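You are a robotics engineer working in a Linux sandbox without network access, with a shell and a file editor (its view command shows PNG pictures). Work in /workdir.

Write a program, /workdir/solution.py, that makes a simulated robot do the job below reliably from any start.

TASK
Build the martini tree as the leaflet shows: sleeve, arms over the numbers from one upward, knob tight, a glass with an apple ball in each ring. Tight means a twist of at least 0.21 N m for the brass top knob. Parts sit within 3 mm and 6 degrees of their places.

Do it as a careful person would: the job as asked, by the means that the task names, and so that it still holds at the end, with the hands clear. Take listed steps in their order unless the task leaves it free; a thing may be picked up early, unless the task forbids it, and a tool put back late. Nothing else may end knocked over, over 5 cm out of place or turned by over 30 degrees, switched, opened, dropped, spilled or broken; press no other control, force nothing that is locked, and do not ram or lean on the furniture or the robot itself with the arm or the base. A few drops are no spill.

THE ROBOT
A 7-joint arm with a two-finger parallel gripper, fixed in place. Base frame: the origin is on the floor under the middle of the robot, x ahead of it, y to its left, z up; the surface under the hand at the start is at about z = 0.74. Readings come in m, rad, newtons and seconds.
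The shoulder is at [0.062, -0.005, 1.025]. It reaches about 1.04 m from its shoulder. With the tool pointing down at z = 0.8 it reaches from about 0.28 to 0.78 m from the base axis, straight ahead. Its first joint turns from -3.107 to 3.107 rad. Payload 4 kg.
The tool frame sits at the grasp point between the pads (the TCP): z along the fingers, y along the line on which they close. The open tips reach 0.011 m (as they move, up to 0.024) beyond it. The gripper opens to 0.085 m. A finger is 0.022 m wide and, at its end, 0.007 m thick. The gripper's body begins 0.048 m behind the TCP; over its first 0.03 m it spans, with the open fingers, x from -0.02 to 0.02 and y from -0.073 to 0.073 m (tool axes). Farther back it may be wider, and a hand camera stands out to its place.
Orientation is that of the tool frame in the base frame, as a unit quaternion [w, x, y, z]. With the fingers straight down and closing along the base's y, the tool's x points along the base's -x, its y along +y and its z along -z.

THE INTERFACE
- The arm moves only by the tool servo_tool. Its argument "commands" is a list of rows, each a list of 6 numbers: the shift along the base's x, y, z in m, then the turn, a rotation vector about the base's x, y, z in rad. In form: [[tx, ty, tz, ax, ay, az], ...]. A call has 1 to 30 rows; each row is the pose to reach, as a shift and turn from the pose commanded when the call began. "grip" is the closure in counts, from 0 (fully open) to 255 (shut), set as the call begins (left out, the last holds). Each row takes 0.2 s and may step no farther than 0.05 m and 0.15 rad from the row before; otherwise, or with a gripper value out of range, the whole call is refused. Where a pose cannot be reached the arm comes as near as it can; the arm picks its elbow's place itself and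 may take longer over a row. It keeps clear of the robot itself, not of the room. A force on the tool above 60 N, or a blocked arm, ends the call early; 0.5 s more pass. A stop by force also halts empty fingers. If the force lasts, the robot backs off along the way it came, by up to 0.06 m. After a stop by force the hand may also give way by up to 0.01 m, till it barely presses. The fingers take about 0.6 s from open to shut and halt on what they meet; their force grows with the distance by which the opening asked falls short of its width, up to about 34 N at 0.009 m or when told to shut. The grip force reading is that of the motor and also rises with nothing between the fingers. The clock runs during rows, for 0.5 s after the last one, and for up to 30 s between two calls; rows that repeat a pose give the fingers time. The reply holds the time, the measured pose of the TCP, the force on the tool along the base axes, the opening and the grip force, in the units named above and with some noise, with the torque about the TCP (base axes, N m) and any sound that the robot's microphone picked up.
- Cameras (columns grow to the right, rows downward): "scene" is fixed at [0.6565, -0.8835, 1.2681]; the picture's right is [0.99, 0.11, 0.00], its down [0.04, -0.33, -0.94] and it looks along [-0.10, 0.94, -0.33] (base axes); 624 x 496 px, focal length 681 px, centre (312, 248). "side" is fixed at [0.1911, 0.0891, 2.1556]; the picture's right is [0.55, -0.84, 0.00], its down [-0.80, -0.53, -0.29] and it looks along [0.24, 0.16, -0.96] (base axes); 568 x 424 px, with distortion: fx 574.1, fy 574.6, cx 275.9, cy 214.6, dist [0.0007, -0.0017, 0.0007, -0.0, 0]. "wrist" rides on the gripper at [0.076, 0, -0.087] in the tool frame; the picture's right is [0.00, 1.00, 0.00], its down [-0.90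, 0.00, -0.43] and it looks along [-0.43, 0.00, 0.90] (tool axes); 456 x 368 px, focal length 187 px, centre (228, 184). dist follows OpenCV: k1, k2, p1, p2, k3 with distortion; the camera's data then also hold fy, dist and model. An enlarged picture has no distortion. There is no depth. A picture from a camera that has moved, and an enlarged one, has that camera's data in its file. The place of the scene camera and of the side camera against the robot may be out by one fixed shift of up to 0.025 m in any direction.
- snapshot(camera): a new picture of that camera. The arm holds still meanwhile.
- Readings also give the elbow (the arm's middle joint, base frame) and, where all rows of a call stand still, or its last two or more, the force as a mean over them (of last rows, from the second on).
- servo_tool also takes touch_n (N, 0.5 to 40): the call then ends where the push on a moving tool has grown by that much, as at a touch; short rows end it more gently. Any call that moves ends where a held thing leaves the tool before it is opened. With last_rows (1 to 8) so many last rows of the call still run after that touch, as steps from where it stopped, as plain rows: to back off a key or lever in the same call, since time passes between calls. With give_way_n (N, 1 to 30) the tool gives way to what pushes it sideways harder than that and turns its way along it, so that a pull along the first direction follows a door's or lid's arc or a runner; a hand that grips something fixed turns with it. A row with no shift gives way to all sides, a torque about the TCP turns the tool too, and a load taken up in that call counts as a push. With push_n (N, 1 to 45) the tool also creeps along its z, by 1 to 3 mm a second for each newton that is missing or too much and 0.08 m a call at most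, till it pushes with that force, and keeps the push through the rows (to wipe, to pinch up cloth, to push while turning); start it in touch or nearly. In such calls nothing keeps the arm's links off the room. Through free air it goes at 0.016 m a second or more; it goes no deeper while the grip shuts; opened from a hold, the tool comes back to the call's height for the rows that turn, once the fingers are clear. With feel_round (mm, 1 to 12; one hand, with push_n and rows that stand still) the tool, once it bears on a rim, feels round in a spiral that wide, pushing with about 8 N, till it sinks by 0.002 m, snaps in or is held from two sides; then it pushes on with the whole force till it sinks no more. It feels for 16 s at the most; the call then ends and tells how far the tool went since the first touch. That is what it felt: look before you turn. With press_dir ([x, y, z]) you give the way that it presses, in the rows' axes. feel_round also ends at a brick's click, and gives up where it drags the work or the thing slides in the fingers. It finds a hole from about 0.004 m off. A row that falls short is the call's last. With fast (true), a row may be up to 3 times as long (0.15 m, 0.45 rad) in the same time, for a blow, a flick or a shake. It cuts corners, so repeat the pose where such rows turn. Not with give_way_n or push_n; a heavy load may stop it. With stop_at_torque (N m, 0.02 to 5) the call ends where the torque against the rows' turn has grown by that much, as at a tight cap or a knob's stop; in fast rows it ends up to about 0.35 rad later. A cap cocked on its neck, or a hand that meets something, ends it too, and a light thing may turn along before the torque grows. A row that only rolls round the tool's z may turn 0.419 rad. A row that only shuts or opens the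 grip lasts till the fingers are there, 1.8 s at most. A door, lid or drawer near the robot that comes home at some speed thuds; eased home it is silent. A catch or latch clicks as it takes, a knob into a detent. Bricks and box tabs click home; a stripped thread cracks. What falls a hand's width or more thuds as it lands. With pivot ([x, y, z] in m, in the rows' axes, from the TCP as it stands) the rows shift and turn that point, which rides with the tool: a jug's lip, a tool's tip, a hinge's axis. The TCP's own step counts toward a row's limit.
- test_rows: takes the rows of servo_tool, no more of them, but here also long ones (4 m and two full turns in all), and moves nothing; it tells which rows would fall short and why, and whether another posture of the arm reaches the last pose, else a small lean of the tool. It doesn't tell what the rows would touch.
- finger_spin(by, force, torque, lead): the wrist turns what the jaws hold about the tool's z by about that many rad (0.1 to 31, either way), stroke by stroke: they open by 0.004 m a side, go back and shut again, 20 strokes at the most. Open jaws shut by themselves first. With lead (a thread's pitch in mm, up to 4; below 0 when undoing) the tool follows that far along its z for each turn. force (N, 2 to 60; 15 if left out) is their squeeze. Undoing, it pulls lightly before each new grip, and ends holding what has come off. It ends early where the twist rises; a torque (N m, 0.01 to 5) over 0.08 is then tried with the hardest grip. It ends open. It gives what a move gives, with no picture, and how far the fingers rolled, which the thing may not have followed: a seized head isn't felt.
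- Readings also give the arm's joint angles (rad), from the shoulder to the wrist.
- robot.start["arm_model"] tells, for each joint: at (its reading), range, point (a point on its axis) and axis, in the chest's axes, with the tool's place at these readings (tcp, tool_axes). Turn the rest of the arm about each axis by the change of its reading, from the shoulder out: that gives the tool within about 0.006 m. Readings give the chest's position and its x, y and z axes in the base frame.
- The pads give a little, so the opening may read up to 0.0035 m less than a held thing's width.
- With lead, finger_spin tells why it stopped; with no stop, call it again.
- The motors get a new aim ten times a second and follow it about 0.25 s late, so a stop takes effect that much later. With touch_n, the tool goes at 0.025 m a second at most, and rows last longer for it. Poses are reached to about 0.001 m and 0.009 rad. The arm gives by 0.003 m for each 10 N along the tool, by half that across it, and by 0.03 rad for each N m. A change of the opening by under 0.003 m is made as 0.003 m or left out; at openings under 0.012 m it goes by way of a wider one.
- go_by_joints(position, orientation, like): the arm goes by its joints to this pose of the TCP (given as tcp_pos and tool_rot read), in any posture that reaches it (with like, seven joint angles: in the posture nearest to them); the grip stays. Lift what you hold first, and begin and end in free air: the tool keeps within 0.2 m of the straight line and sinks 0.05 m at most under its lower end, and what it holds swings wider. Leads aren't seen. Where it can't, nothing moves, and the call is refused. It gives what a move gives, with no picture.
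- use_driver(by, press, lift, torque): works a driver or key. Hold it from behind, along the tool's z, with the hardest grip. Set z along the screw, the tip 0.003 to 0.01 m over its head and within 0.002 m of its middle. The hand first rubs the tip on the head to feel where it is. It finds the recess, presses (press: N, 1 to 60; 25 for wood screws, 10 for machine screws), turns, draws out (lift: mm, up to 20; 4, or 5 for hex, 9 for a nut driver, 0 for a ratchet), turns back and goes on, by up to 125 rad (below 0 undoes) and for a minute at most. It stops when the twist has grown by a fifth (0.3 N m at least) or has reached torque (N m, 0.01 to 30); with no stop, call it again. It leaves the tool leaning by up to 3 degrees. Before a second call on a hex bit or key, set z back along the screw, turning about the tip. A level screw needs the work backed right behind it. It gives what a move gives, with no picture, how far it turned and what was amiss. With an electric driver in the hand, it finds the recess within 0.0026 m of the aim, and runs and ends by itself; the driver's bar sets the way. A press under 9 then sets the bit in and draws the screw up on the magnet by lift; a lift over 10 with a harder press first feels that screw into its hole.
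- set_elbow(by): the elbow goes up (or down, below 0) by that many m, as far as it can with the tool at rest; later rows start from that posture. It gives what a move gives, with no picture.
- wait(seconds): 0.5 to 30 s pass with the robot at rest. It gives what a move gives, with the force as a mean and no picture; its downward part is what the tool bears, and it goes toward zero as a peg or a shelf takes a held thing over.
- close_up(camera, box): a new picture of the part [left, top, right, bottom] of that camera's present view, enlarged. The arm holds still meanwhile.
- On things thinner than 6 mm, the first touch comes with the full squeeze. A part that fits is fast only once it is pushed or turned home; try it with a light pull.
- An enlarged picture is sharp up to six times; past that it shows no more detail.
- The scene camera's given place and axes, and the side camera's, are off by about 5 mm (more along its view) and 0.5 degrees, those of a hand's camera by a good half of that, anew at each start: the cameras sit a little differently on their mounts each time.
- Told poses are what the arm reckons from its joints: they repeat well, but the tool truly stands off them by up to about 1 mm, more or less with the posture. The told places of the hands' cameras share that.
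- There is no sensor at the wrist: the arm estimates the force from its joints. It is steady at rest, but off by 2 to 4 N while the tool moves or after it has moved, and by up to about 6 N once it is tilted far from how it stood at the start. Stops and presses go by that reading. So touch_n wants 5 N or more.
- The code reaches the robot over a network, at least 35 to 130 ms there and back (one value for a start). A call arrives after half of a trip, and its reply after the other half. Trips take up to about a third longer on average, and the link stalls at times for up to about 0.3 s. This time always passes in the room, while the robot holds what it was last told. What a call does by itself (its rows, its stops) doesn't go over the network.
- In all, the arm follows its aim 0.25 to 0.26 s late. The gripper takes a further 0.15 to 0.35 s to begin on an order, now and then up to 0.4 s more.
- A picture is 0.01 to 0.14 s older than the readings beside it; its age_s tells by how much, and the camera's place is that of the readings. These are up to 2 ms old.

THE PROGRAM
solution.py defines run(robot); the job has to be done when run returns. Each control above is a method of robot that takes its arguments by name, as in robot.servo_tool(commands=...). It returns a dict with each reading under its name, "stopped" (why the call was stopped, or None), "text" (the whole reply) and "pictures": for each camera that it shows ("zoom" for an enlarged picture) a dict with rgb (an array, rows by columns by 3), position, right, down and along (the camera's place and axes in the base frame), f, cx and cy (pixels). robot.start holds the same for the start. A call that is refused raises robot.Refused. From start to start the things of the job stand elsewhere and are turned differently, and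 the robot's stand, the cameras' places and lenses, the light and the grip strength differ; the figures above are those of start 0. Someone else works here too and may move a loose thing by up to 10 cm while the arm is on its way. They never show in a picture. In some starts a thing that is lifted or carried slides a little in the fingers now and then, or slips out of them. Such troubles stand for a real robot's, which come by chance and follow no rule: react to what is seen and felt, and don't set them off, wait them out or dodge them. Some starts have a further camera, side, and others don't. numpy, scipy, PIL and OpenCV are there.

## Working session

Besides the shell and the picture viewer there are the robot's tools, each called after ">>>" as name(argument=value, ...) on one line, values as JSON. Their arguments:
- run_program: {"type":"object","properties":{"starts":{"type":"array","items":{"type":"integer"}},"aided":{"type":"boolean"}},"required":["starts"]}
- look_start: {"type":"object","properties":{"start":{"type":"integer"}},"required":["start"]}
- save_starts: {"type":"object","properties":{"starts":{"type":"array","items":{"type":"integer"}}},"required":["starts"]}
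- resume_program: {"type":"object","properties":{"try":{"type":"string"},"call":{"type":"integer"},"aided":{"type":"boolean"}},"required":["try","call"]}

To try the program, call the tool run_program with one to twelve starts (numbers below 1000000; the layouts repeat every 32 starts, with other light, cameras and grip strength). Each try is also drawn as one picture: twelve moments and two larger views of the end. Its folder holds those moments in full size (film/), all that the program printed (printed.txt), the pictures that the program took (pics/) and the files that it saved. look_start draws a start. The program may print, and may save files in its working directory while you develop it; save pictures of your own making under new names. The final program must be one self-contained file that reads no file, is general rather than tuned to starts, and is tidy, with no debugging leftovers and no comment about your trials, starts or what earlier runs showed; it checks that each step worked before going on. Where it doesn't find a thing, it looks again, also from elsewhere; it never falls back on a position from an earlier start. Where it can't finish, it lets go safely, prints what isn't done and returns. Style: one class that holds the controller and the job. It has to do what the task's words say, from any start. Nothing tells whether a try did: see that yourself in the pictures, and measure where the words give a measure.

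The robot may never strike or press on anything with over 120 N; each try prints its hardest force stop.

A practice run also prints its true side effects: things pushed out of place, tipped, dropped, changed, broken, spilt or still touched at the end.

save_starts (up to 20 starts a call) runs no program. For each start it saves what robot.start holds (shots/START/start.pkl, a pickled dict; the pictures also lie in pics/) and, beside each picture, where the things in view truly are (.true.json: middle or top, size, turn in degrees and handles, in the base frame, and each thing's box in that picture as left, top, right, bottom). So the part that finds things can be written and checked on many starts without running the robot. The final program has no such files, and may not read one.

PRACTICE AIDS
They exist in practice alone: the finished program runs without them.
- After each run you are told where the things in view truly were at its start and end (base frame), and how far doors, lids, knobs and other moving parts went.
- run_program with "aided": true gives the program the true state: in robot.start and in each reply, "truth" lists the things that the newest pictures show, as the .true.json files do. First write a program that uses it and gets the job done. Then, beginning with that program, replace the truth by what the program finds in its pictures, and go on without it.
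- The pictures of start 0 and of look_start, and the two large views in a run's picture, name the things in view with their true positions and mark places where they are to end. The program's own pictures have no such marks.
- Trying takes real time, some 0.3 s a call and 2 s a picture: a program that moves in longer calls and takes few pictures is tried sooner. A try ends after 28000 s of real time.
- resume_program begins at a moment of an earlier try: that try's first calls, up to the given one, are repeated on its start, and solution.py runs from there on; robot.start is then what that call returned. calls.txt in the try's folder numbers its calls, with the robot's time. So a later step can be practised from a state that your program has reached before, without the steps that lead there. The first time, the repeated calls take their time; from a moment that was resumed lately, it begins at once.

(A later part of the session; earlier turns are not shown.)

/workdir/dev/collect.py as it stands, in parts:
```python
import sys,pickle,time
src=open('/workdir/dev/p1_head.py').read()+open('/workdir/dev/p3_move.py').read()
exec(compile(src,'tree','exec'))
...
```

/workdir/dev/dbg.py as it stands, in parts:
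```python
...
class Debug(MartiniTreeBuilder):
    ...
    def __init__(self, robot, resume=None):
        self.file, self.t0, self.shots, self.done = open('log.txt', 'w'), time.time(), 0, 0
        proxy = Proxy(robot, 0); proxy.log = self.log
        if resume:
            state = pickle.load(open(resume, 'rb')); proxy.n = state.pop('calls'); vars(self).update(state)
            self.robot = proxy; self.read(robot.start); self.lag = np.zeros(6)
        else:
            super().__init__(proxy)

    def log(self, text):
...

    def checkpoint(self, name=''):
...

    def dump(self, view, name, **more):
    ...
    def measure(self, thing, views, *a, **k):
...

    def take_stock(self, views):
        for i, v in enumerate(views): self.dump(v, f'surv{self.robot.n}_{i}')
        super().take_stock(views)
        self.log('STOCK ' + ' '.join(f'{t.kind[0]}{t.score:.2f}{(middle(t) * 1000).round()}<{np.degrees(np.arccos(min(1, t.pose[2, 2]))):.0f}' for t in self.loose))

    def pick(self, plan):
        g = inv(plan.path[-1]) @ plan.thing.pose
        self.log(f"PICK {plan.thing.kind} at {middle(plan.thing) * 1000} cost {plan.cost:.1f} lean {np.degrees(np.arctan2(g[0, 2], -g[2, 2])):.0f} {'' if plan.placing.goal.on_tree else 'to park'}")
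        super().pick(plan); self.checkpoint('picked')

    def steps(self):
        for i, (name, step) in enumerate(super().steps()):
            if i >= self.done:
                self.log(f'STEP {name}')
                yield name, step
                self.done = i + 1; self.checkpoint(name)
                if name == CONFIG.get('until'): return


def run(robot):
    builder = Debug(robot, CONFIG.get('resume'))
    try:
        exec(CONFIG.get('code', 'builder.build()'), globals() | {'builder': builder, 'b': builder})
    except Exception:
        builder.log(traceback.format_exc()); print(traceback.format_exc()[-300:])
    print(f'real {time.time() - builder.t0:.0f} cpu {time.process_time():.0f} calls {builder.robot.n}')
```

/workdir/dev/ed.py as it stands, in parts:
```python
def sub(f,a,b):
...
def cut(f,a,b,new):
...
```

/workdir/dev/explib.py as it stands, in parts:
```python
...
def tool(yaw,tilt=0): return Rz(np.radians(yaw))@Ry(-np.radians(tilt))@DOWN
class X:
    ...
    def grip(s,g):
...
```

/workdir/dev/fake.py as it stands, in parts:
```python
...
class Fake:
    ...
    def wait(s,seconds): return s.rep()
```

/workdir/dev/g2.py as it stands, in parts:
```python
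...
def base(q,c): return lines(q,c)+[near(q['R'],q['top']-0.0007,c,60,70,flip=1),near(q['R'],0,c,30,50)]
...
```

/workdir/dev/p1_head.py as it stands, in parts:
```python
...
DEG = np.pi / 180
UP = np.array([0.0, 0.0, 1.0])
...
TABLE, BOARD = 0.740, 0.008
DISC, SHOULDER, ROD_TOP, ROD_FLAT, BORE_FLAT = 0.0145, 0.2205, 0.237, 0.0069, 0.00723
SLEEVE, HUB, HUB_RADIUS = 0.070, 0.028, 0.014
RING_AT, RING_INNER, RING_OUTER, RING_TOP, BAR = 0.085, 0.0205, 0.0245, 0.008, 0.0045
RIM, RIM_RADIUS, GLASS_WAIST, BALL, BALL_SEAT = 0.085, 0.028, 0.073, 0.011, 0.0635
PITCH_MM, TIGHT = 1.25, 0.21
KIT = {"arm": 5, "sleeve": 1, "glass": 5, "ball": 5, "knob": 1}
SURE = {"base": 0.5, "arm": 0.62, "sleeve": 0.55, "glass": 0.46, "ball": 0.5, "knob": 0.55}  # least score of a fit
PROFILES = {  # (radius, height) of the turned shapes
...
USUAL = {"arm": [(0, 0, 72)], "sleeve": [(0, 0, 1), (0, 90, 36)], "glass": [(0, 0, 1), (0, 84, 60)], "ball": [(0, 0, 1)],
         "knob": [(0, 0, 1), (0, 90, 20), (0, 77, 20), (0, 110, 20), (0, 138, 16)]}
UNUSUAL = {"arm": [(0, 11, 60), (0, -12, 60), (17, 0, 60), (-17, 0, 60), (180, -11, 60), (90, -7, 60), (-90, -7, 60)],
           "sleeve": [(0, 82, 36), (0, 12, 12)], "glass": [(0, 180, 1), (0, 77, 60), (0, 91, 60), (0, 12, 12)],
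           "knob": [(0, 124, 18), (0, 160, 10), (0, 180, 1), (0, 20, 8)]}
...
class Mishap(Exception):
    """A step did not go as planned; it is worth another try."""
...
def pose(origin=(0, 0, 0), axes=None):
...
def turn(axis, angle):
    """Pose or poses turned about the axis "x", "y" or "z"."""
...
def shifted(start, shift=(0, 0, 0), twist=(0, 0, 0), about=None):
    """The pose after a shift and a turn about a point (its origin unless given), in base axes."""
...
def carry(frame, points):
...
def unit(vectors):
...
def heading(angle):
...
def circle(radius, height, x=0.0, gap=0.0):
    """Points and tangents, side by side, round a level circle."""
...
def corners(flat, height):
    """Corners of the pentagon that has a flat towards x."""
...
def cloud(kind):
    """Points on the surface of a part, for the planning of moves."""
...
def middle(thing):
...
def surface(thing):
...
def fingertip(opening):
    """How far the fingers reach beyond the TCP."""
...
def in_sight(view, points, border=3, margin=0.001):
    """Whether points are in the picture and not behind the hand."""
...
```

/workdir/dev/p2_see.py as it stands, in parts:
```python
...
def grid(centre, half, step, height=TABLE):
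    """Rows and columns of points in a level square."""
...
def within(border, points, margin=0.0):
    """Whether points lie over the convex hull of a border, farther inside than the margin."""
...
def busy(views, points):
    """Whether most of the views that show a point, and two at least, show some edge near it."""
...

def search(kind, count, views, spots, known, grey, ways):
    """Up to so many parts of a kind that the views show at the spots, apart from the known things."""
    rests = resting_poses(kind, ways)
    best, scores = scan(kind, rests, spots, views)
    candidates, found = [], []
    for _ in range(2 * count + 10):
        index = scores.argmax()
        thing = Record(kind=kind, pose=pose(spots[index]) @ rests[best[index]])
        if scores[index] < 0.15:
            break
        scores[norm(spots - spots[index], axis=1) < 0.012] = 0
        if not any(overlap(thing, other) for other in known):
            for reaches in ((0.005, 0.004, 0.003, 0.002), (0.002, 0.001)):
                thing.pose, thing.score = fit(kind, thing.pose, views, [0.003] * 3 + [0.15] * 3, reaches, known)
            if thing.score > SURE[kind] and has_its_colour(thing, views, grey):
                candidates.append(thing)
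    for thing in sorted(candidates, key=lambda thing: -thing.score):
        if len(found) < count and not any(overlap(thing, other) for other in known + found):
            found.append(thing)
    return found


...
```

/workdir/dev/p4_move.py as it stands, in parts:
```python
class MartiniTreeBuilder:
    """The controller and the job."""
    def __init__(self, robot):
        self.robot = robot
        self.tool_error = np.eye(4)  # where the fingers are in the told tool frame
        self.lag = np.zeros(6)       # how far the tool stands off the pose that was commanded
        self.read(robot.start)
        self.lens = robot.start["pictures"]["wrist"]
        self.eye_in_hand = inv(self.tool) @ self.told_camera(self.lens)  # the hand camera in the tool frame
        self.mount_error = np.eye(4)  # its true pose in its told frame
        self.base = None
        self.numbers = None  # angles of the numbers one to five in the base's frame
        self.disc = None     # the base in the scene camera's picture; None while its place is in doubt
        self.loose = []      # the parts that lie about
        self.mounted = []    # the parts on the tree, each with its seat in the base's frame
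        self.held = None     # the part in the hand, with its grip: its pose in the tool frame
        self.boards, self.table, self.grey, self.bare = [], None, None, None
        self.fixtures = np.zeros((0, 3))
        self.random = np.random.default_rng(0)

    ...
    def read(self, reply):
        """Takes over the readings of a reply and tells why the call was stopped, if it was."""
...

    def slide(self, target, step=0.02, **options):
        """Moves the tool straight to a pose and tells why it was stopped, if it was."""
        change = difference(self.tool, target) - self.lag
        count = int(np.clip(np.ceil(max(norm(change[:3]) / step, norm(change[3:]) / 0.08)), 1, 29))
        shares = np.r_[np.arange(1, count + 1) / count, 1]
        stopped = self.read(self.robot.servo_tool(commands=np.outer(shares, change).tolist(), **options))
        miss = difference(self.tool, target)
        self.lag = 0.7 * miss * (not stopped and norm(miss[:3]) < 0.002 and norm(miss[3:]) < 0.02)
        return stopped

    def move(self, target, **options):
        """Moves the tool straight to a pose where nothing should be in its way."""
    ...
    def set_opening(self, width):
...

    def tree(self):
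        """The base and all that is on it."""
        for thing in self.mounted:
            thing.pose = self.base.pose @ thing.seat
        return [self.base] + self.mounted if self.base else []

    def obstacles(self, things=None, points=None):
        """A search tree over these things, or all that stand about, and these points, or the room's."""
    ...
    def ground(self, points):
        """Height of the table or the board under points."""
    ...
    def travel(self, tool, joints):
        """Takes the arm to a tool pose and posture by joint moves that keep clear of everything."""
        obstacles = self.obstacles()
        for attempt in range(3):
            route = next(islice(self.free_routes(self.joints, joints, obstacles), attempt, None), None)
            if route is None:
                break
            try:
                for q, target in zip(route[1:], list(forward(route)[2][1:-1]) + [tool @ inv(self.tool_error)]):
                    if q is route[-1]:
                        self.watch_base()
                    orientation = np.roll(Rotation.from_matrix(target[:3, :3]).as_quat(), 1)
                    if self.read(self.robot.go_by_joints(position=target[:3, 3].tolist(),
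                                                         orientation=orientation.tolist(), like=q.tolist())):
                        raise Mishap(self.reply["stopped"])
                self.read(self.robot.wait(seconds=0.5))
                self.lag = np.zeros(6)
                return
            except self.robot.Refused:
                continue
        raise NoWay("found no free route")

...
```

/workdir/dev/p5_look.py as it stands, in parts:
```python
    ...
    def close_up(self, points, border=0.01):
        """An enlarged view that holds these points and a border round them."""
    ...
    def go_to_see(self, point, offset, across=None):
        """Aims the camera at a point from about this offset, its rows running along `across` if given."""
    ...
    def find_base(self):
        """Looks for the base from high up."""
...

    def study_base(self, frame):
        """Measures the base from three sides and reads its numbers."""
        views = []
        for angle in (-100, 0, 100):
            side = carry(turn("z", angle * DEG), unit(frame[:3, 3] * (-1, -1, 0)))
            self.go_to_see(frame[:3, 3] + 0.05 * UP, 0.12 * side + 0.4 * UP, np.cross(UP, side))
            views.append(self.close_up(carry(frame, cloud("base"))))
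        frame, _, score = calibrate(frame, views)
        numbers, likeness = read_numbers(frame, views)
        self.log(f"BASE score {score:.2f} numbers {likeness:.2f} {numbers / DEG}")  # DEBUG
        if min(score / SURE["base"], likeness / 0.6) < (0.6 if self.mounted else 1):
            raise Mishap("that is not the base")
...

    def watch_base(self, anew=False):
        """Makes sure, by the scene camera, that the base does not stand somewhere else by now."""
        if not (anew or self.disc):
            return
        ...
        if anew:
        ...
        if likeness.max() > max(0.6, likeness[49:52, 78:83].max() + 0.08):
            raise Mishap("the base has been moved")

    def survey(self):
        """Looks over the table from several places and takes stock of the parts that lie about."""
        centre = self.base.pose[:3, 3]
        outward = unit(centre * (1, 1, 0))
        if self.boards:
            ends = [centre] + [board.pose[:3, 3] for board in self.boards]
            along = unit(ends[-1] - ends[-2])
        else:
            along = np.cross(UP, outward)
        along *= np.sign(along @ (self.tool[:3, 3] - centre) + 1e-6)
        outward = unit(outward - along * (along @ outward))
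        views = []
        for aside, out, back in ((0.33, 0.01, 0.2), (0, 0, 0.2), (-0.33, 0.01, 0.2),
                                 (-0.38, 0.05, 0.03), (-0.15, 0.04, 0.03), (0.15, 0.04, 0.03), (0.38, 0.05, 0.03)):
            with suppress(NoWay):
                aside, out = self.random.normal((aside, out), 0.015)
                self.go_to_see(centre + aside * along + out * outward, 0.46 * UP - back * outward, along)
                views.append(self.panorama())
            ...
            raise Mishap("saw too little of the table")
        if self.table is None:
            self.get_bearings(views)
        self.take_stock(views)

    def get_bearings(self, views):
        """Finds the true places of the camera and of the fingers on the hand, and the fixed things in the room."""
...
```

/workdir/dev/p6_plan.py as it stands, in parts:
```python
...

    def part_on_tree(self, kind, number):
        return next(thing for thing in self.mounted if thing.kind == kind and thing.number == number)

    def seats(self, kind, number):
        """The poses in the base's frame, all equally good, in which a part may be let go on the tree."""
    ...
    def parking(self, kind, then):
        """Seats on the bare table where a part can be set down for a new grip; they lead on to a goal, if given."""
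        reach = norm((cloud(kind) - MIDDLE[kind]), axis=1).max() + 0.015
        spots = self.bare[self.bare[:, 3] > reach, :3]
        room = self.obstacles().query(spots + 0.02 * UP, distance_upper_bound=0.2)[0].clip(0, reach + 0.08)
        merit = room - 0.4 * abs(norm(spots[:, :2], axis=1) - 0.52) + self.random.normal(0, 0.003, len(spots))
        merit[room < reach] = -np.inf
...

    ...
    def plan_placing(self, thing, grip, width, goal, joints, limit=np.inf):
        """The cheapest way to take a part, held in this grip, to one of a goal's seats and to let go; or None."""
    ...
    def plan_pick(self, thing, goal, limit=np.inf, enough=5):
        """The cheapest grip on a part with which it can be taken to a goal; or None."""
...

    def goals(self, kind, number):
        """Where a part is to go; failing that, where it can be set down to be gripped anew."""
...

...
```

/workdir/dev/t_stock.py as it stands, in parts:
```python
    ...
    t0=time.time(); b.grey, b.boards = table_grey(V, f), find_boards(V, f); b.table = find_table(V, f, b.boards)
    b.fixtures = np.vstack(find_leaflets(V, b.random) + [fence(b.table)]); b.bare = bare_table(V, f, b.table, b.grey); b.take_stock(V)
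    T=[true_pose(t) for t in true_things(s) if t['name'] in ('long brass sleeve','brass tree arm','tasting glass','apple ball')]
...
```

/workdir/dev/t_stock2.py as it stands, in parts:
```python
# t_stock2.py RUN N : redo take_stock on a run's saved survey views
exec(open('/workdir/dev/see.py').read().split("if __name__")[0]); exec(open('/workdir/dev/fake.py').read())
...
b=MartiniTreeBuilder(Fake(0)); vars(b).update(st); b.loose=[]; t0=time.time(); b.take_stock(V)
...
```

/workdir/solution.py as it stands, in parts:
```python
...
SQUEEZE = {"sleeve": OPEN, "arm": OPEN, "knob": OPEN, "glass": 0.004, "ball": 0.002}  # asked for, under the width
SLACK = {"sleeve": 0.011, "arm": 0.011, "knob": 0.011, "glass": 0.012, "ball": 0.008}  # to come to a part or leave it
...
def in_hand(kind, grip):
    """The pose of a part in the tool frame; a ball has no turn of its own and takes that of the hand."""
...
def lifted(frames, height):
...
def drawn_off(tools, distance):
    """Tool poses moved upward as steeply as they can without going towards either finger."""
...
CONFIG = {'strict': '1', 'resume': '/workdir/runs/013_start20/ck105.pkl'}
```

```bash
cd /workdir/dev; python - <<'E'
from ed import *
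# ---- search leniency
sub('p2_see.py','def search(kind, count, views, spots, known, grey, ways):','def search(kind, count, views, spots, known, grey, ways, strictness):')
sub('p2_see.py','if thing.score > SURE[kind] and has','if thing.score > strictness * SURE[kind] and has')
sub('p1_head.py','''KIT = {"arm": 5, "sleeve": 1, "glass": 5, "ball": 5, "knob": 1}
''','''CROWN = 0.125  # the tree needs this much room round its rod
KIT = {"arm": 5, "sleeve": 1, "glass": 5, "ball": 5, "knob": 1}
STEPS = [(kind, number) for kind in ("sleeve", "arm", "knob", "glass", "ball") for number in range(KIT[kind])]
''')
sub('p4_move.py','''        self.held = None     # the part in the hand, with its grip: its pose in the tool frame
''','''        self.held = None     # the part in the hand, with its grip: its pose in the tool frame
        self.in_doubt = True  # whether parts may lie elsewhere than thought
        self.way_out = None  # a free tool pose that a straight move leads back to
''')
sub('p4_move.py','''        obstacles = self.obstacles()
        for attempt in range(3):
            route''','''        obstacles, self.way_out = self.obstacles(), None
        for attempt in range(3):
            route''')
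sub('p4_move.py','''    def tree(self):''','''    def holding(self):
        """Whether the fingers still press on the held part."""
        return self.reply["grip_force"] > 6 and self.opening > 0.6 * self.held.width

    def tree(self):''')
# ---- looking
sub('p5_look.py','''        self.disc = None
        self.slide(lifted(self.tool, max(0, TABLE + 0.38 - self.tool[2, 3])))
''','''        self.slide(lifted(self.tool, max(0, TABLE + 0.38 - self.tool[2, 3])), touch_n=10 if self.base else None)
''')
sub('p4_move.py','''commands=np.outer(shares, change).tolist(), **options))''','''commands=np.outer(shares, change).tolist(),
                                                  **{"touch_n": touch} if touch else {}))''')
sub('p4_move.py','''    def slide(self, target, step=0.02, **options):
        """Moves the tool straight to a pose and tells why it was stopped, if it was."""''','''    def slide(self, target, step=0.02, touch=None):
        """Moves the tool straight to a pose, or to a touch of so many newtons; tells why it was stopped, if it was."""''')
sub('p5_look.py','touch_n=10 if self.base else None','touch=10 if self.base else None')
sub('p5_look.py','''    def study_base(self, frame):
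        """Measures the base from three sides and reads its numbers."""
        views = []
        for angle in (-100, 0, 100):
            side = carry(turn("z", angle * DEG), unit(frame[:3, 3] * (-1, -1, 0)))
            self.go_to_see(frame[:3, 3] + 0.05 * UP, 0.12 * side + 0.4 * UP, np.cross(UP, side))
            views.append(self.close_up(carry(frame, cloud("base"))))
''','''    def from_three_sides(self, centre, points):
        """Views of points from three places high over a centre."""
        views = []
        for angle in (-100, 0, 100):
            side = carry(turn("z", angle * DEG), unit(centre * (-1, -1, 0)))
            self.go_to_see(centre + 0.05 * UP, 0.12 * side + 0.4 * UP, np.cross(UP, side))
            views.append(self.close_up(points))
        return views

    def study_base(self, frame):
        """Measures the base and reads its numbers."""
        views = self.from_three_sides(frame[:3, 3], carry(frame, cloud("base")))
''')
sub('p5_look.py','''            raise Mishap("the base has been moved")
''','''            self.disc = None
            raise Mishap("the base has been moved")
''')
sub('p5_look.py','''    def survey(self):
        """Looks over the table from several places and takes stock of the parts that lie about."""
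''','''    def survey(self):
        """Takes stock of the parts that lie about; looks a second time if some are missing."""
        found = []
        for strictness in (1, 0.8):
            if any(self.missing(kind, found) for kind in KIT):
                views = self.look_over_table()
                if self.table is None:
                    self.get_bearings(views)
                self.loose = found = self.take_stock(views, found, strictness)
        self.in_doubt = False

    def missing(self, kind, found):
        return KIT[kind] - sum(thing.kind == kind for thing in self.mounted + found + [self.held] if thing)

    def look_over_table(self):
        """Views of the table from several places along it."""
''')
sub('p5_look.py','''        if self.table is None:
            self.get_bearings(views)
        self.take_stock(views)

    def get''','''        return views

    def get''')
cut('p5_look.py','    def take_stock(self, views):',None,'''    def take_stock(self, views, found, strictness):
        """The parts found so far, and those of the missing ones that the views show."""
        spots = grid(self.base.pose[:3, 3], 0.62, 0.0027).reshape(-1, 3)
        spots = spots[within(self.table, spots, -0.02) & (norm(spots[:, :2], axis=1) < 1.0)]
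        spots = spots[cKDTree(self.fixtures[:, :2]).query(spots[:, :2], distance_upper_bound=0.007)[0] > 0.007]
        spots = spots[busy(views, spots + 0.02 * UP)]
        spots[:, 2] = self.ground(spots)
        for ways, kind in product((USUAL, UNUSUAL), KIT):
            if self.missing(kind, found) and kind in ways:
                found = found + search(kind, self.missing(kind, found), views, spots, self.tree() + found, self.grey,
                                       ways, strictness)
        return found
''')
# ---- planning
sub('p6_plan.py','''    def part_on_tree(self, kind, number):
''','''    def undone(self):
        done = [(thing.kind, thing.number) for thing in self.mounted]
        return [step for step in STEPS if step not in done]

    def part_on_tree(self, kind, number):
''')
sub('p6_plan.py','''        spots = self.bare[self.bare[:, 3] > reach, :3]
''','''        spots = self.bare[self.bare[:, 3] > reach, :3]
        spots = spots[norm(spots - self.base.pose[:3, 3], axis=1) > CROWN + reach]
''')
cut('p6_plan.py','    def goals(self, kind, number):',None,'''    def goals(self, kind):
        """Where a part is to go if it is due; failing that, where it can be set down to be gripped anew."""
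        due, number = self.undone()[0]
        if kind == due:
            goal = self.goal(kind, number)
            yield goal
            yield self.parking(kind, goal)
        yield self.parking(kind, None)

    def choose(self):
        """The best plan to pick up a loose part of the kind that is due, or first one that is in the way."""
        due, centre = self.undone()[0][0], self.base.pose[:3, 3]
        wanted = [thing for thing in self.loose if thing.kind == due]
        under_crown = [thing for thing in self.loose if norm((surface(thing) - centre)[:, :2], axis=1).min() < CROWN]
        near = [thing for thing in self.loose if any(0 < norm(middle(thing) - middle(one)) < 0.12 for one in wanted)]
        for things, kind in product((under_crown * (due == "arm"), wanted, near), KIT):
            things = [thing for thing in things if thing.kind == kind]
            for goal in self.goals(kind) if things else ():
                best = None
                for thing in things:
                    best = self.plan_pick(thing, goal, best.cost if best else np.inf) or best
                if best:
                    return best
        self.in_doubt = True
        raise Mishap(f"found no {due} that can be gripped")
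''')
E
cat > p7_job.py <<'E'

    # ----------------------------------------------------------------------------------- handling

    def grasp(self, plan):
        """Closes the fingers on a part, looking at it on the way down."""
        thing, target = plan.thing, plan.path[-1]
        self.travel(plan.path[0], plan.joints[0])
        self.set_opening(plan.width + SLACK[thing.kind])
        self.way_out, self.in_doubt = self.tool, True
        self.check_around(thing)
        for height in (0.025, 0):
            self.watch_base()
            before = thing.pose
            if not self.measure(thing, [self.close_up(surface(thing))], (0.002, 0.002, 0.001), 0.02):
                raise Mishap(f"the {thing.kind} is not where it was")
            pinch = carry(inv(before) @ target, fingertip(plan.width) * UP)[2] * UP
            target = shifted(target, carry(thing.pose, pinch) - carry(before, pinch),
                             np.cross(before[:3, 2], thing.pose[:3, 2]), carry(before, pinch))
            self.move(drawn_off(target, height), touch=8)
        self.set_opening(plan.width - SQUEEZE[thing.kind])
        thing.grip, thing.width, thing.setbacks = in_hand(thing.kind, inv(self.tool) @ thing.pose), plan.width, 0
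        self.loose, self.mounted = ([other for other in things if other is not thing] for things in (self.loose, self.mounted))
        self.held = thing
        if not self.holding() or abs(self.opening + 0.001 - plan.width) > 0.004:
            self.let_go()
            raise Mishap(f"the fingers did not close on the {thing.kind}")
        self.in_doubt = False

    def pick(self, plan):
        """Takes up a loose part and sees how it lies in the hand."""
        self.grasp(plan)
        self.move(drawn_off(self.tool, 0.08), step=0.012)
        self.look_at_hand(anew=True)

    def check_around(self, thing):
        """Makes sure that what stood round a part is still in its place."""
        near = [other for other in self.loose if other is not thing and norm(middle(other) - middle(thing)) < 0.12]
        view = self.close_up(np.vstack([surface(other) for other in near + [thing]]))
        for other in near:
            if in_sight(view, surface(other)[::8]).mean() > 0.9:
                self.measure(Record(**vars(other)), [view])

    def look_at_hand(self, view=None, anew=False):
        """Measures how the held part lies in the hand; unless it has just been taken, it should lie as before."""
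        thing, before = self.held, self.held.grip
        if not self.holding():
            raise Mishap(f"the {thing.kind} has slipped out of the fingers")
        view = view or self.close_up(carry(self.tool @ before, cloud(thing.kind)), 0.006)
        turns = turn("z", np.arange(0, 72, 12 if anew and thing.kind == "sleeve" else 72) * DEG)
        pinch = carry(self.tool, (fingertip(thing.width) - 0.008) * UP)
        for slips in ([(0, 0)], product((0, 0.005, 0.01), (0, -7, 7, -14, 14, -22, 22, -30, 30))):
            tries = []
            for (drop, swing), turned in product(slips, turns):
                thing.pose = shifted(self.tool @ before @ turned, -drop * UP, swing * DEG * self.tool[:3, 1], pinch)
                self.measure(thing, [view], 0.002, 0.03, 0.08)
                tries.append((thing.score, thing.pose))
            thing.score, thing.pose = max(tries, key=lambda tried: tried[0])
            if thing.score > SURE[thing.kind]:
                break
        if thing.score < 0.8 * SURE[thing.kind]:
            raise Mishap(f"cannot make out the {thing.kind} in the hand")
        thing.grip = in_hand(thing.kind, inv(self.tool) @ thing.pose)
        if not anew and (norm(thing.grip[:3, 3] - before[:3, 3]) > 0.008 or norm(thing.grip[:3, 2] - before[:3, 2]) > 0.1):
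            raise Mishap(f"the {thing.kind} has slid in the fingers")

    def look_at_base(self, *views):
        if not self.measure(self.base, views, (0.002, 0.002, 0.0007), 0.002, 0.02):
            self.disc = None
            raise Mishap("the base is not where it was")

    def let_go(self):
        """Opens the fingers and draws them back; until it is seen again, the part may lie anywhere."""
        thing, self.held, self.in_doubt = self.held, None, True
        thing.pose = self.tool @ thing.grip
        self.set_opening(thing.width + SLACK[thing.kind])
        self.way_out = self.tool @ pose(-0.07 * UP)
        self.move(self.way_out, step=0.012)
        return thing

    def over(self, seat, height):
        """The tool pose that has the held part at a height over its seat."""
        return lifted(self.base.pose @ seat, height) @ inv(self.held.grip)

    def height_over(self, seat):
        return (self.tool @ self.held.grip - self.base.pose @ seat)[2, 3]

    def lower(self, seat, height, force=6, step=0.01):
        """Lowers the held part to a height over its seat; tells how far over that it has come to stand."""
        self.slide(self.over(seat, height), step, force)
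        if not self.holding():
            raise Mishap(f"the {self.held.kind} has slipped out of the fingers")
        return self.height_over(seat) - height

    def thread(self, seat, entry):
        """Feels the held part past the edge that it meets at this height over its seat."""
        for attempt in range(8):
            aim = pose(0.0007 * attempt ** 0.5 * heading(2.4 * attempt)) @ seat
            self.lower(aim, entry + 0.004)
            self.look_at_hand()
            if self.lower(aim, entry - 0.015, 5, 0.003) < 0.005:
                return
        raise Mishap(f"the {self.held.kind} does not go in")

    def come_over_rod(self, plan):
        """Measures the rod's top from aside, then brings the held part over it."""
        self.look_at_base(self.close_up(surface(self.base)), self.close_up(carry(self.base.pose, corners(0.012, SHOULDER))))
        self.way_out = self.over(plan.seat, plan.goal.rise)
        self.move(self.way_out)
        self.look_at_hand()

    def stack(self, plan, number):
        """Guides the held sleeve or arm down the rod."""
        self.come_over_rod(plan)
        self.thread(plan.seat, SHOULDER - carry(plan.seat, cloud(self.held.kind))[:, 2].min())
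        if not any(self.lower(plan.seat, -0.001, force) < 0.003 for force in (10, 20)):
            raise Mishap(f"the {self.held.kind} sticks on the rod")

    def screw_on(self, plan, number):
        """Sets the held knob on the stud and turns it tight."""
        self.come_over_rod(plan)
        for attempt in range(8):
            aim = pose(0.0007 * attempt ** 0.5 * heading(2.4 * attempt)) @ plan.seat
            self.lower(aim, 0.004)
            self.look_at_hand()
            if self.lower(aim, -0.009, 6, 0.003) < 0.006:
                return self.tighten()
        raise Mishap("the knob does not go on the stud")

    def tighten(self):
        """Spins the knob between the fingers down the stud until it is tight on the arms."""
        seat = self.rest("knob", 0)
        while self.height_over(seat) > -0.004:
            if self.read(self.robot.finger_spin(by=31, lead=PITCH_MM, torque=1.45 * TIGHT)):
                self.log(f"height {self.height_over(seat) * 1000:.1f}")  # DEBUG
                if "twist" in self.reply["stopped"] and self.height_over(seat) < 0.002:
                    self.tight = True
                    return
                break
        self.let_go()
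        raise Mishap("the knob has not come home")

    def hang(self, plan, number):
        """Lowers the held glass, foot first, through an arm's ring."""
        arm = self.part_on_tree("arm", number)
        if not self.measure(arm, [self.close_up(carry(arm.pose, circle(RING_OUTER, 0, RING_AT)[:, :3]))],
                            (0.002, 0.002, 0.0003), 0.003):
            self.disc = None
            raise Mishap("the ring is not where it was")
        seat = self.seats("glass", number)[plan.index]
        self.thread(seat, GLASS_WAIST)
        self.lower(seat, 0.012, 5)
        self.look_at_hand()
        if self.lower(seat, 0, 5, 0.004) > 0.002:
            raise Mishap("the glass does not sink into the ring")

    def fill(self, plan, number):
        """Brings the held ball into the mouth of a glass."""
        glass = self.part_on_tree("glass", number)
        if not self.measure(glass, [self.close_up(surface(glass))], (0.002, 0.002, 0.001)):
            self.disc = None
            raise Mishap("the glass is not where it was")
        if self.lower(self.seats("ball", number)[plan.index], 0, 5) > 0.003:
            raise Mishap("the hand met something over the glass")

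    def rest(self, kind, number):
        """The pose in the base's frame that a part has on the finished tree."""
        if kind == "knob":
            return pose((DISC + SLEEVE + KIT["arm"] * HUB) * UP)
        if kind == "ball":
            return pose(carry(self.part_on_tree("glass", number).seat, BALL_SEAT * UP))
        return self.seats(kind, number)[0]

    def note_if_seated(self, kind, number, views):
        """Counts a part as mounted if the views show it in its place on the tree."""
        thing = Record(kind=kind, number=number, pose=self.base.pose @ self.rest(kind, number))
        seated = self.measure(thing, views, (0.001, 0.001, 0.0005), 0.05 if kind == "glass" else 0.003)
        if seated:
            self.mounted.append(thing)
        return seated

    def put_down(self, goals):
        """Takes the held part to the first of these goals that it can reach."""
        thing = self.held
        plan = next(filter(None, (self.plan_placing(thing, thing.grip, thing.width, goal, self.joints) for goal in goals)), None)
        if plan is None:
            raise Mishap(f"found no place for the {thing.kind}")
        self.travel(plan.path[0], plan.joints[0])
        self.way_out, in_doubt = self.tool, self.in_doubt
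        if plan.goal.on_tree:
            kind, number = self.undone()[0]
            self.look_at_hand()
            handle = {"sleeve": self.stack, "arm": self.stack, "knob": self.screw_on, "glass": self.hang, "ball": self.fill}
            handle[kind](plan, number)
            self.let_go()
            seen = self.note_if_seated(kind, number, [self.close_up(carry(self.base.pose @ self.rest(kind, number), cloud(kind)))])
        else:
            with suppress(Mishap):
                self.look_at_hand(anew=True)
            self.lower(plan.seat, -0.001)
            self.loose.append(self.let_go())
            seen = self.measure(thing, [self.close_up(surface(thing))], 0.003, 0.05, 0.2, 0.006)
        if not seen:
            raise Mishap(f"the {thing.kind} is not where it was let go")
        self.in_doubt = in_doubt

    # ------------------------------------------------------------------------------------ the job

    def review_tree(self):
        """Looks at the tree from three sides to see which parts are on it."""
        centre = self.base.pose[:3, 3]
        views = self.from_three_sides(centre, np.vstack([circle(CROWN, height)[:, :3] for height in (0, ROD_TOP)]) + centre)
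        self.look_at_base(*views)
        for thing in [thing for thing in self.mounted if thing.kind in ("glass", "ball")]:
            if not self.measure(thing, views, 0.001, 0.05):
                self.mounted = [other for other in self.mounted if other is not thing]
        if self.undone():
            self.note_if_seated(*self.undone()[0], views)

    def advance(self):
        """Does the next thing that has to be done."""
        if self.disc is None:
            self.find_base()
        elif self.held:
            self.put_down(self.goals(self.held.kind) if self.held.setbacks < 3 else [self.parking(self.held.kind, None)])
        elif self.in_doubt:
            if self.table is not None:
                self.review_tree()
            self.survey()
        else:
            self.pick(self.choose())

    def back_out(self):
        """Gets the hand into free air after a mishap."""
        self.read(self.robot.wait(seconds=0.5))
        if self.held and not self.holding():
            self.set_opening(self.held.width + SLACK[self.held.kind])
            self.held, self.in_doubt = None, True
        if self.held:
            self.held.setbacks += 1
        if self.way_out is not None:
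            self.slide(self.way_out, 0.01, 20)

    def build(self):
        """Works until the tree is complete or nothing more comes of it, and says what is left undone."""
        fewest, fruitless = len(STEPS), 0
        while self.undone() and fruitless < 25:
            try:
                self.advance()
                if not self.undone():
                    self.review_tree()
            except Mishap as mishap:
                self.log(f"MISHAP {mishap}")  # DEBUG
                print(f"Trying again: {mishap}.")
                if CONFIG.get("strict"): return  # DEBUG
                self.back_out()
            fruitless = 0 if len(self.undone()) < fewest else fruitless + 1
            fewest = min(fewest, len(self.undone()))
        if self.held:
            with suppress(Mishap):
                self.put_down([self.parking(self.held.kind, None)])
        left = ", ".join(f"{kind} {number + 1}" for kind, number in self.undone())
        print(f"Not done: {left}." if left else "The martini tree is built.")


def run(robot):
    MartiniTreeBuilder(robot).build()
E
python - <<'E'
from ed import *
cut('dbg.py','    def take_stock(self, views):','    def pick(self, plan):','''    def take_stock(self, views, *a):
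        for i, v in enumerate(views): self.dump(v, f'surv{self.robot.n}_{i}')
        found = super().take_stock(views, *a)
        self.log(f'STOCK {len(found)} ' + ' '.join(f'{t.kind[0]}{t.score:.2f}{(middle(t) * 1000).round()}<{np.degrees(np.arccos(min(1, t.pose[2, 2]))):.0f}' for t in found))
        return found

''')
sub('dbg.py',"super().pick(plan); self.checkpoint('picked')","super().pick(plan)")
cut('dbg.py','    def steps(self):','def run(robot):','''    def advance(self):
        step = '%s %d' % self.undone()[0]
        if step == CONFIG.get('until'): raise SystemError('until')
        self.checkpoint(f"STEP {step} {'held ' + self.held.kind if self.held else ''}")
        super().advance()


''')
sub('dbg.py',"self.robot = proxy; self.read(robot.start); self.lag = np.zeros(6)","""self.robot = proxy; self.read(robot.start); self.lag = np.zeros(6)
            for k, v in dict(in_doubt=False, way_out=None).items(): vars(self).setdefault(k, v)
            if self.held: vars(self.held).setdefault('setbacks', 0)""")
sub('t_stock.py','b.take_stock(V)','b.loose=b.take_stock(V,[],1)')
sub('t_stock2.py','b.take_stock(V)','b.loose=b.take_stock(V,[],1)')
E
cd ..; python dev/make.py strict=1 resume=runs/016_start20/ck362.pkl; python -m pyflakes solution.py 2>&1 | head
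```

```text
python3.13: No module named pyflakes
```

>>> resume_program(try="016_start20", call=362)

```text
start 20: the program ran to its end; ended at 801 s after 157 calls; force stops 0; side effects: mt glass3 is still touched; picture: runs/017_start20/film.png
truly, at the start (base frame, m): martini tree base middle [0.319, 0.493, 0.858], turned 180.0 degrees; long brass sleeve middle [0.13, 0.641, 0.783], turned -94.0 degrees; brass tree arm middle [-0.026, 0.621, 0.762], turned 136.0 degrees; tasting glass middle [0.515, 0.436, 0.79], turned -47.0 degrees; apple ball middle [0.369, 0.259, 0.759], turned 49.0 degrees; brass tree arm middle [0.017, 0.666, 0.762], turned 136.0 degrees; tasting glass middle [0.453, 0.378, 0.79], turned -47.0 degrees; apple ball middle [0.452, 0.218, 0.759], turned 146.0 degrees; brass tree arm middle [0.059, 0.711, 0.762], turned 136.0 degrees; tasting glass middle [0.391, 0.32, 0.79], turned -47.0 degrees; apple ball middle [0.406, 0.173, 0.759], turned 143.0 degrees; brass tree arm middle [0.102, 0.756, 0.762], turned 136.0 degrees; tasting glass middle [0.67, 0.413, 0.763], turned 40.0 degrees; apple ball middle [0.424, 0.292, 0.759], turned 156.0 degrees; brass tree arm middle [0.183, 0.872, 0.759], turned 67.0 degrees; tasting glass middle [0.514, 0.313, 0.79], turned -47.0 degrees
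truly, at the end (base frame, m): martini tree base middle [0.319, 0.493, 0.858], turned 180.0 degrees; long brass sleeve middle [0.32, 0.493, 0.789], turned -126.0 degrees; brass tree arm middle [0.347, 0.455, 0.922], turned -54.0 degrees; tasting glass middle [0.369, 0.424, 0.885], turned -33.0 degrees; apple ball middle [0.369, 0.259, 0.759], turned 49.0 degrees; brass tree arm middle [0.364, 0.508, 0.95], turned 18.0 degrees; tasting glass middle [0.32, 0.578, 0.8], turned 14.0 degrees; apple ball middle [0.452, 0.218, 0.759], turned 146.0 degrees; brass tree arm middle [0.291, 0.455, 0.894], turned -126.0 degrees; tasting glass middle [0.269, 0.425, 0.856], turned -21.0 degrees; apple ball middle [0.406, 0.173, 0.759], turned 143.0 degrees; brass tree arm middle [0.274, 0.508, 0.866], turned 161.0 degrees; tasting glass middle [0.401, 0.518, 1.01], turned 122.0 degrees; apple ball middle [0.424, 0.292, 0.759], turned 156.0 degrees; brass tree arm middle [0.32, 0.541, 0.838], turned 89.0 degrees; tasting glass middle [0.239, 0.52, 0.828], turned -4.0 degrees
Trying again: the ring is not where it was.
real 178 cpu 10 calls 519
```

```bash
cd /workdir; grep -v "go_by_joints\|WATCH" runs/017_start20/log.txt | cut -c1-190 | sed -n '1,24p'; echo ...; grep -v "go_by_joints\|WATCH" runs/017_start20/log.txt | cut -c1-190 | tail -16; grep "SEE.* arm\|SEE" runs/017_start20/log.txt | awk '{print $4,$5,$6}' | tr '\n' ';'
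```

```text
 362  622.9 CHECKPOINT ck362 STEP glass 0 held glass real 0 cpu 1
 368  632.0 SEE 75 glass(held) 0.66  d[-1.3 -0.4  0.3] r[ 0.   0.1 -0.1] at[318.  577.1 856.5] tilt 0.1
 369  632.0 SEE 76 arm 0.85  d[-0.   0.   0.2] r[ 0.  -0.  -0.6] at[318.9 491.6 823.7] tilt 0.3
 370  632.0   servo_tool [  2.2  -0.6 -21.3   1.1  -2.5   3.6] {'touch_n': 6} -> p[320.3 578.  932.2] F[ 0.1  1.7 -1.4] T[-27.  -8.   6.] w55.6/18
 371  634.0 SEE 77 glass(held) 0.64  d[-0.1  0.  -0.1] r[-0.2  0.1  0.1] at[320.  575.2 834.7] tilt 0.3
 372  634.0   servo_tool [  0.1   0.1 -18.8   4.2  -1.6  -3.6] {'touch_n': 5} -> p[320.4 578.7 913.9] F[ 0.7  1.1 -0.5] T[-26.   0.  -3.] w55.6/18
 373  636.3   servo_tool [ -0.    0.1 -46.   -1.3   1.3   0.4] {'touch_n': 5} -> p[320.5 578.8 867. ] F[ 0.7  1.8 -1.2] T[ 0.  7. 21.] w55.6/18
 374  638.9 SEE 78 glass(held) 0.57  d[-0.5 -0.3  0. ] r[-0.3  0.1  0.7] at[320.4 576.3 769.6] tilt 0.2
 375  638.9   servo_tool [  0.3   0.1 -11.8   4.2  -0.6 -12.1] {'touch_n': 5} -> p[320.3 578.7 856.1] F[ 0.8  2.2 -0.4] T[-36.  15.   8.] w55.6/18
 376  640.4   servo_tool [0. 0. 0. 0. 0. 0.] {'grip': 51} -> p[320.3 578.7 856. ] F[ 1.1  1.9 -0.4] T[-37.  16.   8.] w68.3/0
 377  641.5   servo_tool [-1.6 -1.3 70.3 -1.6 -0.6  0.8] {} -> p[319.5 577.7 926.4] F[-0.4  0.7 -1.2] T[ 10. -10.   4.] w68.3/0
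 378  643.5 SEE 79 glass 0.62  d[-0.5  0.  -1.2] r[-0.2  0.2 -0.1] at[319.7 576.4 757.1] tilt 0.3
 378  643.5 CHECKPOINT ck378 STEP glass 1  real 22 cpu 3
 378  643.5 PICK glass at [514.  310.6 798. ] cost 0.2 lean -0 
 384  650.8   servo_tool [0. 0. 0. 0. 0. 0.] {'grip': 51} -> p[514.4 312.5 926.2] F[ 1.   1.4 -1.2] T[-16.  19.  20.] w68.3/0
 385  651.5 SEE 80 ball 0.69  d[-0.2  0.2 -0.4] r[0. 0. 0.] at[501.  240.9 757.8] tilt 0.7
 385  651.5 SEE 81 ball 0.72  d[-0.5 -0.5 -1.5] r[0. 0. 0.] at[451.5 215.2 756.8] tilt 1.6
 387  651.5 SEE 82 glass 0.66  d[-0.1  0.2 -1. ] r[ 0.1  0.2 -0. ] at[513.7 310.8 747. ] tilt 0.2
 388  651.5   servo_tool [  0.1  -0.2 -56.6  -1.    4.9  -3.1] {'touch_n': 8} -> p[514.1 312.5 868.6] F[ 0.6  1.8 -0.5] T[-10.   7.  14.] w68.3/0
 390  654.9 SEE 83 glass 0.61  d[-0.3  0.1  0.1] r[-0.1 -0.1  0.1] at[513.4 310.8 747.1] tilt 0.1
 391  654.9   servo_tool [ -0.3   0.1 -24.6  -0.8  -2.6   1. ] {'touch_n': 8} -> p[514.  312.4 844.5] F[ 1.2  1.1 -1.1] T[-21.  10.  19.] w68.3/0
 392  656.8   servo_tool [0. 0. 0. 0. 0. 0.] {'grip': 99} -> p[513.8 312.3 844.5] F[ 1.7  0.7 -0.9] T[-3. 12. 16.] w54.9/18
 393  658.2   servo_tool [-0.2  0.  79.9 -0.3  4.2 -2.2] {} -> p[514.1 312.1 924.6] F[ 1.1  1.9 -1. ] T[-18.  22. -10.] w54.9/18
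 394  660.3 SEE 84 glass(held) 0.66  d[-0.1 -0.3 -0. ] r[-0.4 -0.   1.7] at[513.1 310.2 827.2] tilt 0.5
...
 496  775.0   servo_tool [ -0.5 -28.7  64.    0.9  -0.7  -4.6] {} -> p[628.9 144.1 842.4] F[ 1.1  0.3 -0.6] T[14. -3. -4.] w68.3/0
 497  776.9 SEE 111 glass 0.79  d[-3.1  0.3 -0.4] r[ 0.2 -0.   1.7] at[627.3  92.5 757.6] tilt 83.7
 497  776.9 CHECKPOINT ck497 STEP glass 4  real 154 cpu 9
 497  776.9 PICK glass at [626.2 142.2 763.1] cost 1.0 lean 48 
 502  782.8   servo_tool [0. 0. 0. 0. 0. 0.] {'grip': 51} -> p[624.5 185.7 855.9] F[ 0.3  0.8 -2.2] T[-20.   3. -12.] w68.3/0
 505  783.5 SEE 112 glass 0.63  d[-0.3 -0.6  0.2] r[0.1 0.  0.1] at[627.1  91.9 757.8] tilt 83.7
 506  783.5   servo_tool [ -0.2  -0.9 -54.4   3.1   2.8   1.1] {'touch_n': 8} -> p[624.3 185.2 801.6] F[ 1.2  1.3 -2.3] T[-11.  -1. -39.] w68.3/0
 508  786.7 SEE 113 glass 0.69  d[-0.4 -0.  -0.1] r[ 0.3  0.  -1. ] at[625.9  91.8 757.5] tilt 83.4
 509  786.7   servo_tool [  0.4  -0.2 -24.9   4.1   1.6 -16. ] {'touch_n': 8} -> p[624.5 184.8 776.9] F[ 1.5  0.4 -2.6] T[-1. 18. -8.] w68.3/0
 510  788.6   servo_tool [0. 0. 0. 0. 0. 0.] {'grip': 99} -> p[624.5 184.7 777.1] F[ 1.4  0.5 -2.3] T[-1. 20. -8.] w54.2/18
 511  790.0   servo_tool [ 0.2  0.  80.2  1.1 -0.3  0.6] {} -> p[624.6 184.3 856.8] F[ 0.5  1.1 -2.7] T[ -8.  -2. -22.] w54.2/18
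 512  792.1 SEE 114 glass(held) 0.55  d[-1.  -0.  -0.1] r[-0.2 -0.  -0.1] at[625.   91.4 837.2] tilt 83.6
 512  792.1 CHECKPOINT ck512 STEP glass 4 held glass real 167 cpu 9
 518  800.5 SEE 115 glass(held) 0.58  d[-0.4 -1.   0.8] r[-0.3 -0.  -0.1] at[400.2 516.7 967.2] tilt 0.2
 519  800.5 SEE 116 arm 0.00 NOT THERE d[0. 0. 0.] r[0. 0. 0.] at[318.9 491.4 935.3] tilt 1.7
 519  800.5 MISHAP the ring is not where it was
75 glass(held) 0.66;76 arm 0.85;77 glass(held) 0.64;78 glass(held) 0.57;79 glass 0.62;80 ball 0.69;81 ball 0.72;82 glass 0.66;83 glass 0.61;84 glass(held) 0.66;85 glass(held) 0.63;86 arm 0.84;87 glass(held) 0.63;88 glass(held) 0.56;89 glass 0.69;90 ball 0.40;91 glass 0.65;92 glass 0.61;93 glass(held) 0.62;94 glass(held) 0.67;95 arm 0.88;96 glass(held) 0.64;97 glass(held) 0.60;98 glass 0.72;99 glass 0.68;100 glass 0.61;101 glass(held) 0.60;102 glass(held) 0.63;103 arm 0.87;104 glass(held) 0.67;105 glass(held) 0.60;106 glass 0.68;107 glass 0.74;108 glass 0.88;109 glass(held) 0.80;110 glass(held) 0.80;111 glass 0.79;112 glass 0.63;113 glass 0.69;114 glass(held) 0.55;115 glass(held) 0.58;116 arm 0.00;
```

```bash
cd /workdir; python dev/see.py 017_start20 107-109 111-112 114-116; grep -v "WATCH" runs/017_start20/log.txt | cut -c1-190 | sed -n '/ck469\|STEP glass 4/,/ck497/p' | head -30
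```

```text
 474  748.1 CHECKPOINT ck474 STEP glass 4  real 129 cpu 8
 474  748.1 PICK glass at [675.7 416.2 763.1] cost 5.9 lean 108 to park
 475  748.1   go_by_joints  {} -> p[ 370.6  423.9 1071. ] F[ 1.8  2.  -1.1] T[-17.  24.   1.] w68.3/0
 477  750.1   go_by_joints  {} -> p[698.4 436.8 858.8] F[-1.3  1.6 -1.4] T[-13. -45.  -8.] w68.3/0
 479  754.1   servo_tool [0. 0. 0. 0. 0. 0.] {'grip': 51} -> p[698.3 437.2 859.2] F[-1.3  1.6 -1.6] T[-14. -47.  -9.] w68.3/0
 482  754.9 SEE 107 glass 0.74  d[-1.1  0.  -0.8] r[ 0.1 -0.1  0.3] at[637.7 383.  756.6] tilt 83.4
 483  754.9   servo_tool [ -1.1   0.1 -55.9   4.3  -2.9   4.6] {'touch_n': 8} -> p[697.4 437.  803.3] F[-0.3  0.  -0.7] T[  5. -44.  10.] w68.3/0
 485  758.1 SEE 108 glass 0.88  d[ 0.4 -0.2  0.4] r[ 0.2 -0.2  0.1] at[638.2 382.8 756.8] tilt 83.2
 486  758.1   servo_tool [  0.3  -0.1 -24.5   3.3  -4.2   2.7] {'touch_n': 8} -> p[697.6 437.3 778.6] F[ 0.3 -0.3 -0.1] T[ 11. -31.   2.] w68.3/0
 487  760.0   servo_tool [0. 0. 0. 0. 0. 0.] {'grip': 99} -> p[697.7 437.3 778.8] F[ 0.3 -0.4  0.1] T[ 11. -31.   3.] w55.6/18
 488  761.8   servo_tool [ 0.2 -0.  79.8  3.   0.4  2. ] {} -> p[697.4 437.4 858.6] F[ 0.6  0.5 -1.6] T[  4. -17.  -9.] w55.6/18
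 489  763.9 SEE 109 glass(held) 0.80  d[ 0.2 -0.1  0.5] r[-0.1  0.1 -0.4] at[637.8 383.  837.1] tilt 83.3
 489  763.9 CHECKPOINT ck489 STEP glass 4 held glass real 142 cpu 9
 491  763.9   go_by_joints  {} -> p[627.4 172.9 840.4] F[ 0.8  1.6 -0.8] T[-10.  -1.  20.] w55.6/18
 493  770.5 SEE 110 glass(held) 0.80  d[-1.7 -0.2 -0.1] r[ 0.   0.  -0.1] at[627.   92.  819.1] tilt 83.9
 494  770.5   servo_tool [  2.   -0.1 -61.3  -1.2  -1.1   3.2] {'touch_n': 6} -> p[629.8 173.3 778.9] F[-0.2  0.9  0.3] T[ -4. -26.  16.] w55.6/18
 495  773.8   servo_tool [0. 0. 0. 0. 0. 0.] {'grip': 51} -> p[629.7 173.2 777.6] F[-0.1  0.4 -0.9] T[ 13. -11.  16.] w68.3/0
 496  775.0   servo_tool [ -0.5 -28.7  64.    0.9  -0.7  -4.6] {} -> p[628.9 144.1 842.4] F[ 1.1  0.3 -0.6] T[14. -3. -4.] w68.3/0
 497  776.9 SEE 111 glass 0.79  d[-3.1  0.3 -0.4] r[ 0.2 -0.   1.7] at[627.3  92.5 757.6] tilt 83.7
 497  776.9 CHECKPOINT ck497 STEP glass 4  real 154 cpu 9
 512  792.1 CHECKPOINT ck512 STEP glass 4 held glass real 167 cpu 9
 513  792.1   go_by_joints  {} -> p[624.7 184.9 918. ] F[ 0.2  2.  -2.8] T[-17.  -2. -31.] w54.2/18
 514  793.6   go_by_joints  {} -> p[ 406.8  511.1 1118.7] F[ 1.1  0.  -0.9] T[22.  1.  6.] w54.2/18
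 516  798.2   go_by_joints  {} -> p[ 407.   511.2 1060.9] F[ 1.8  1.3 -1. ] T[ 8. 13. 39.] w54.2/18
 518  800.5 SEE 115 glass(held) 0.58  d[-0.4 -1.   0.8] r[-0.3 -0.  -0.1] at[400.2 516.7 967.2] tilt 0.2
 519  800.5 SEE 116 arm 0.00 NOT THERE d[0. 0. 0.] r[0. 0. 0.] at[318.9 491.4 935.3] tilt 1.7
 519  800.5 MISHAP the ring is not where it was
```

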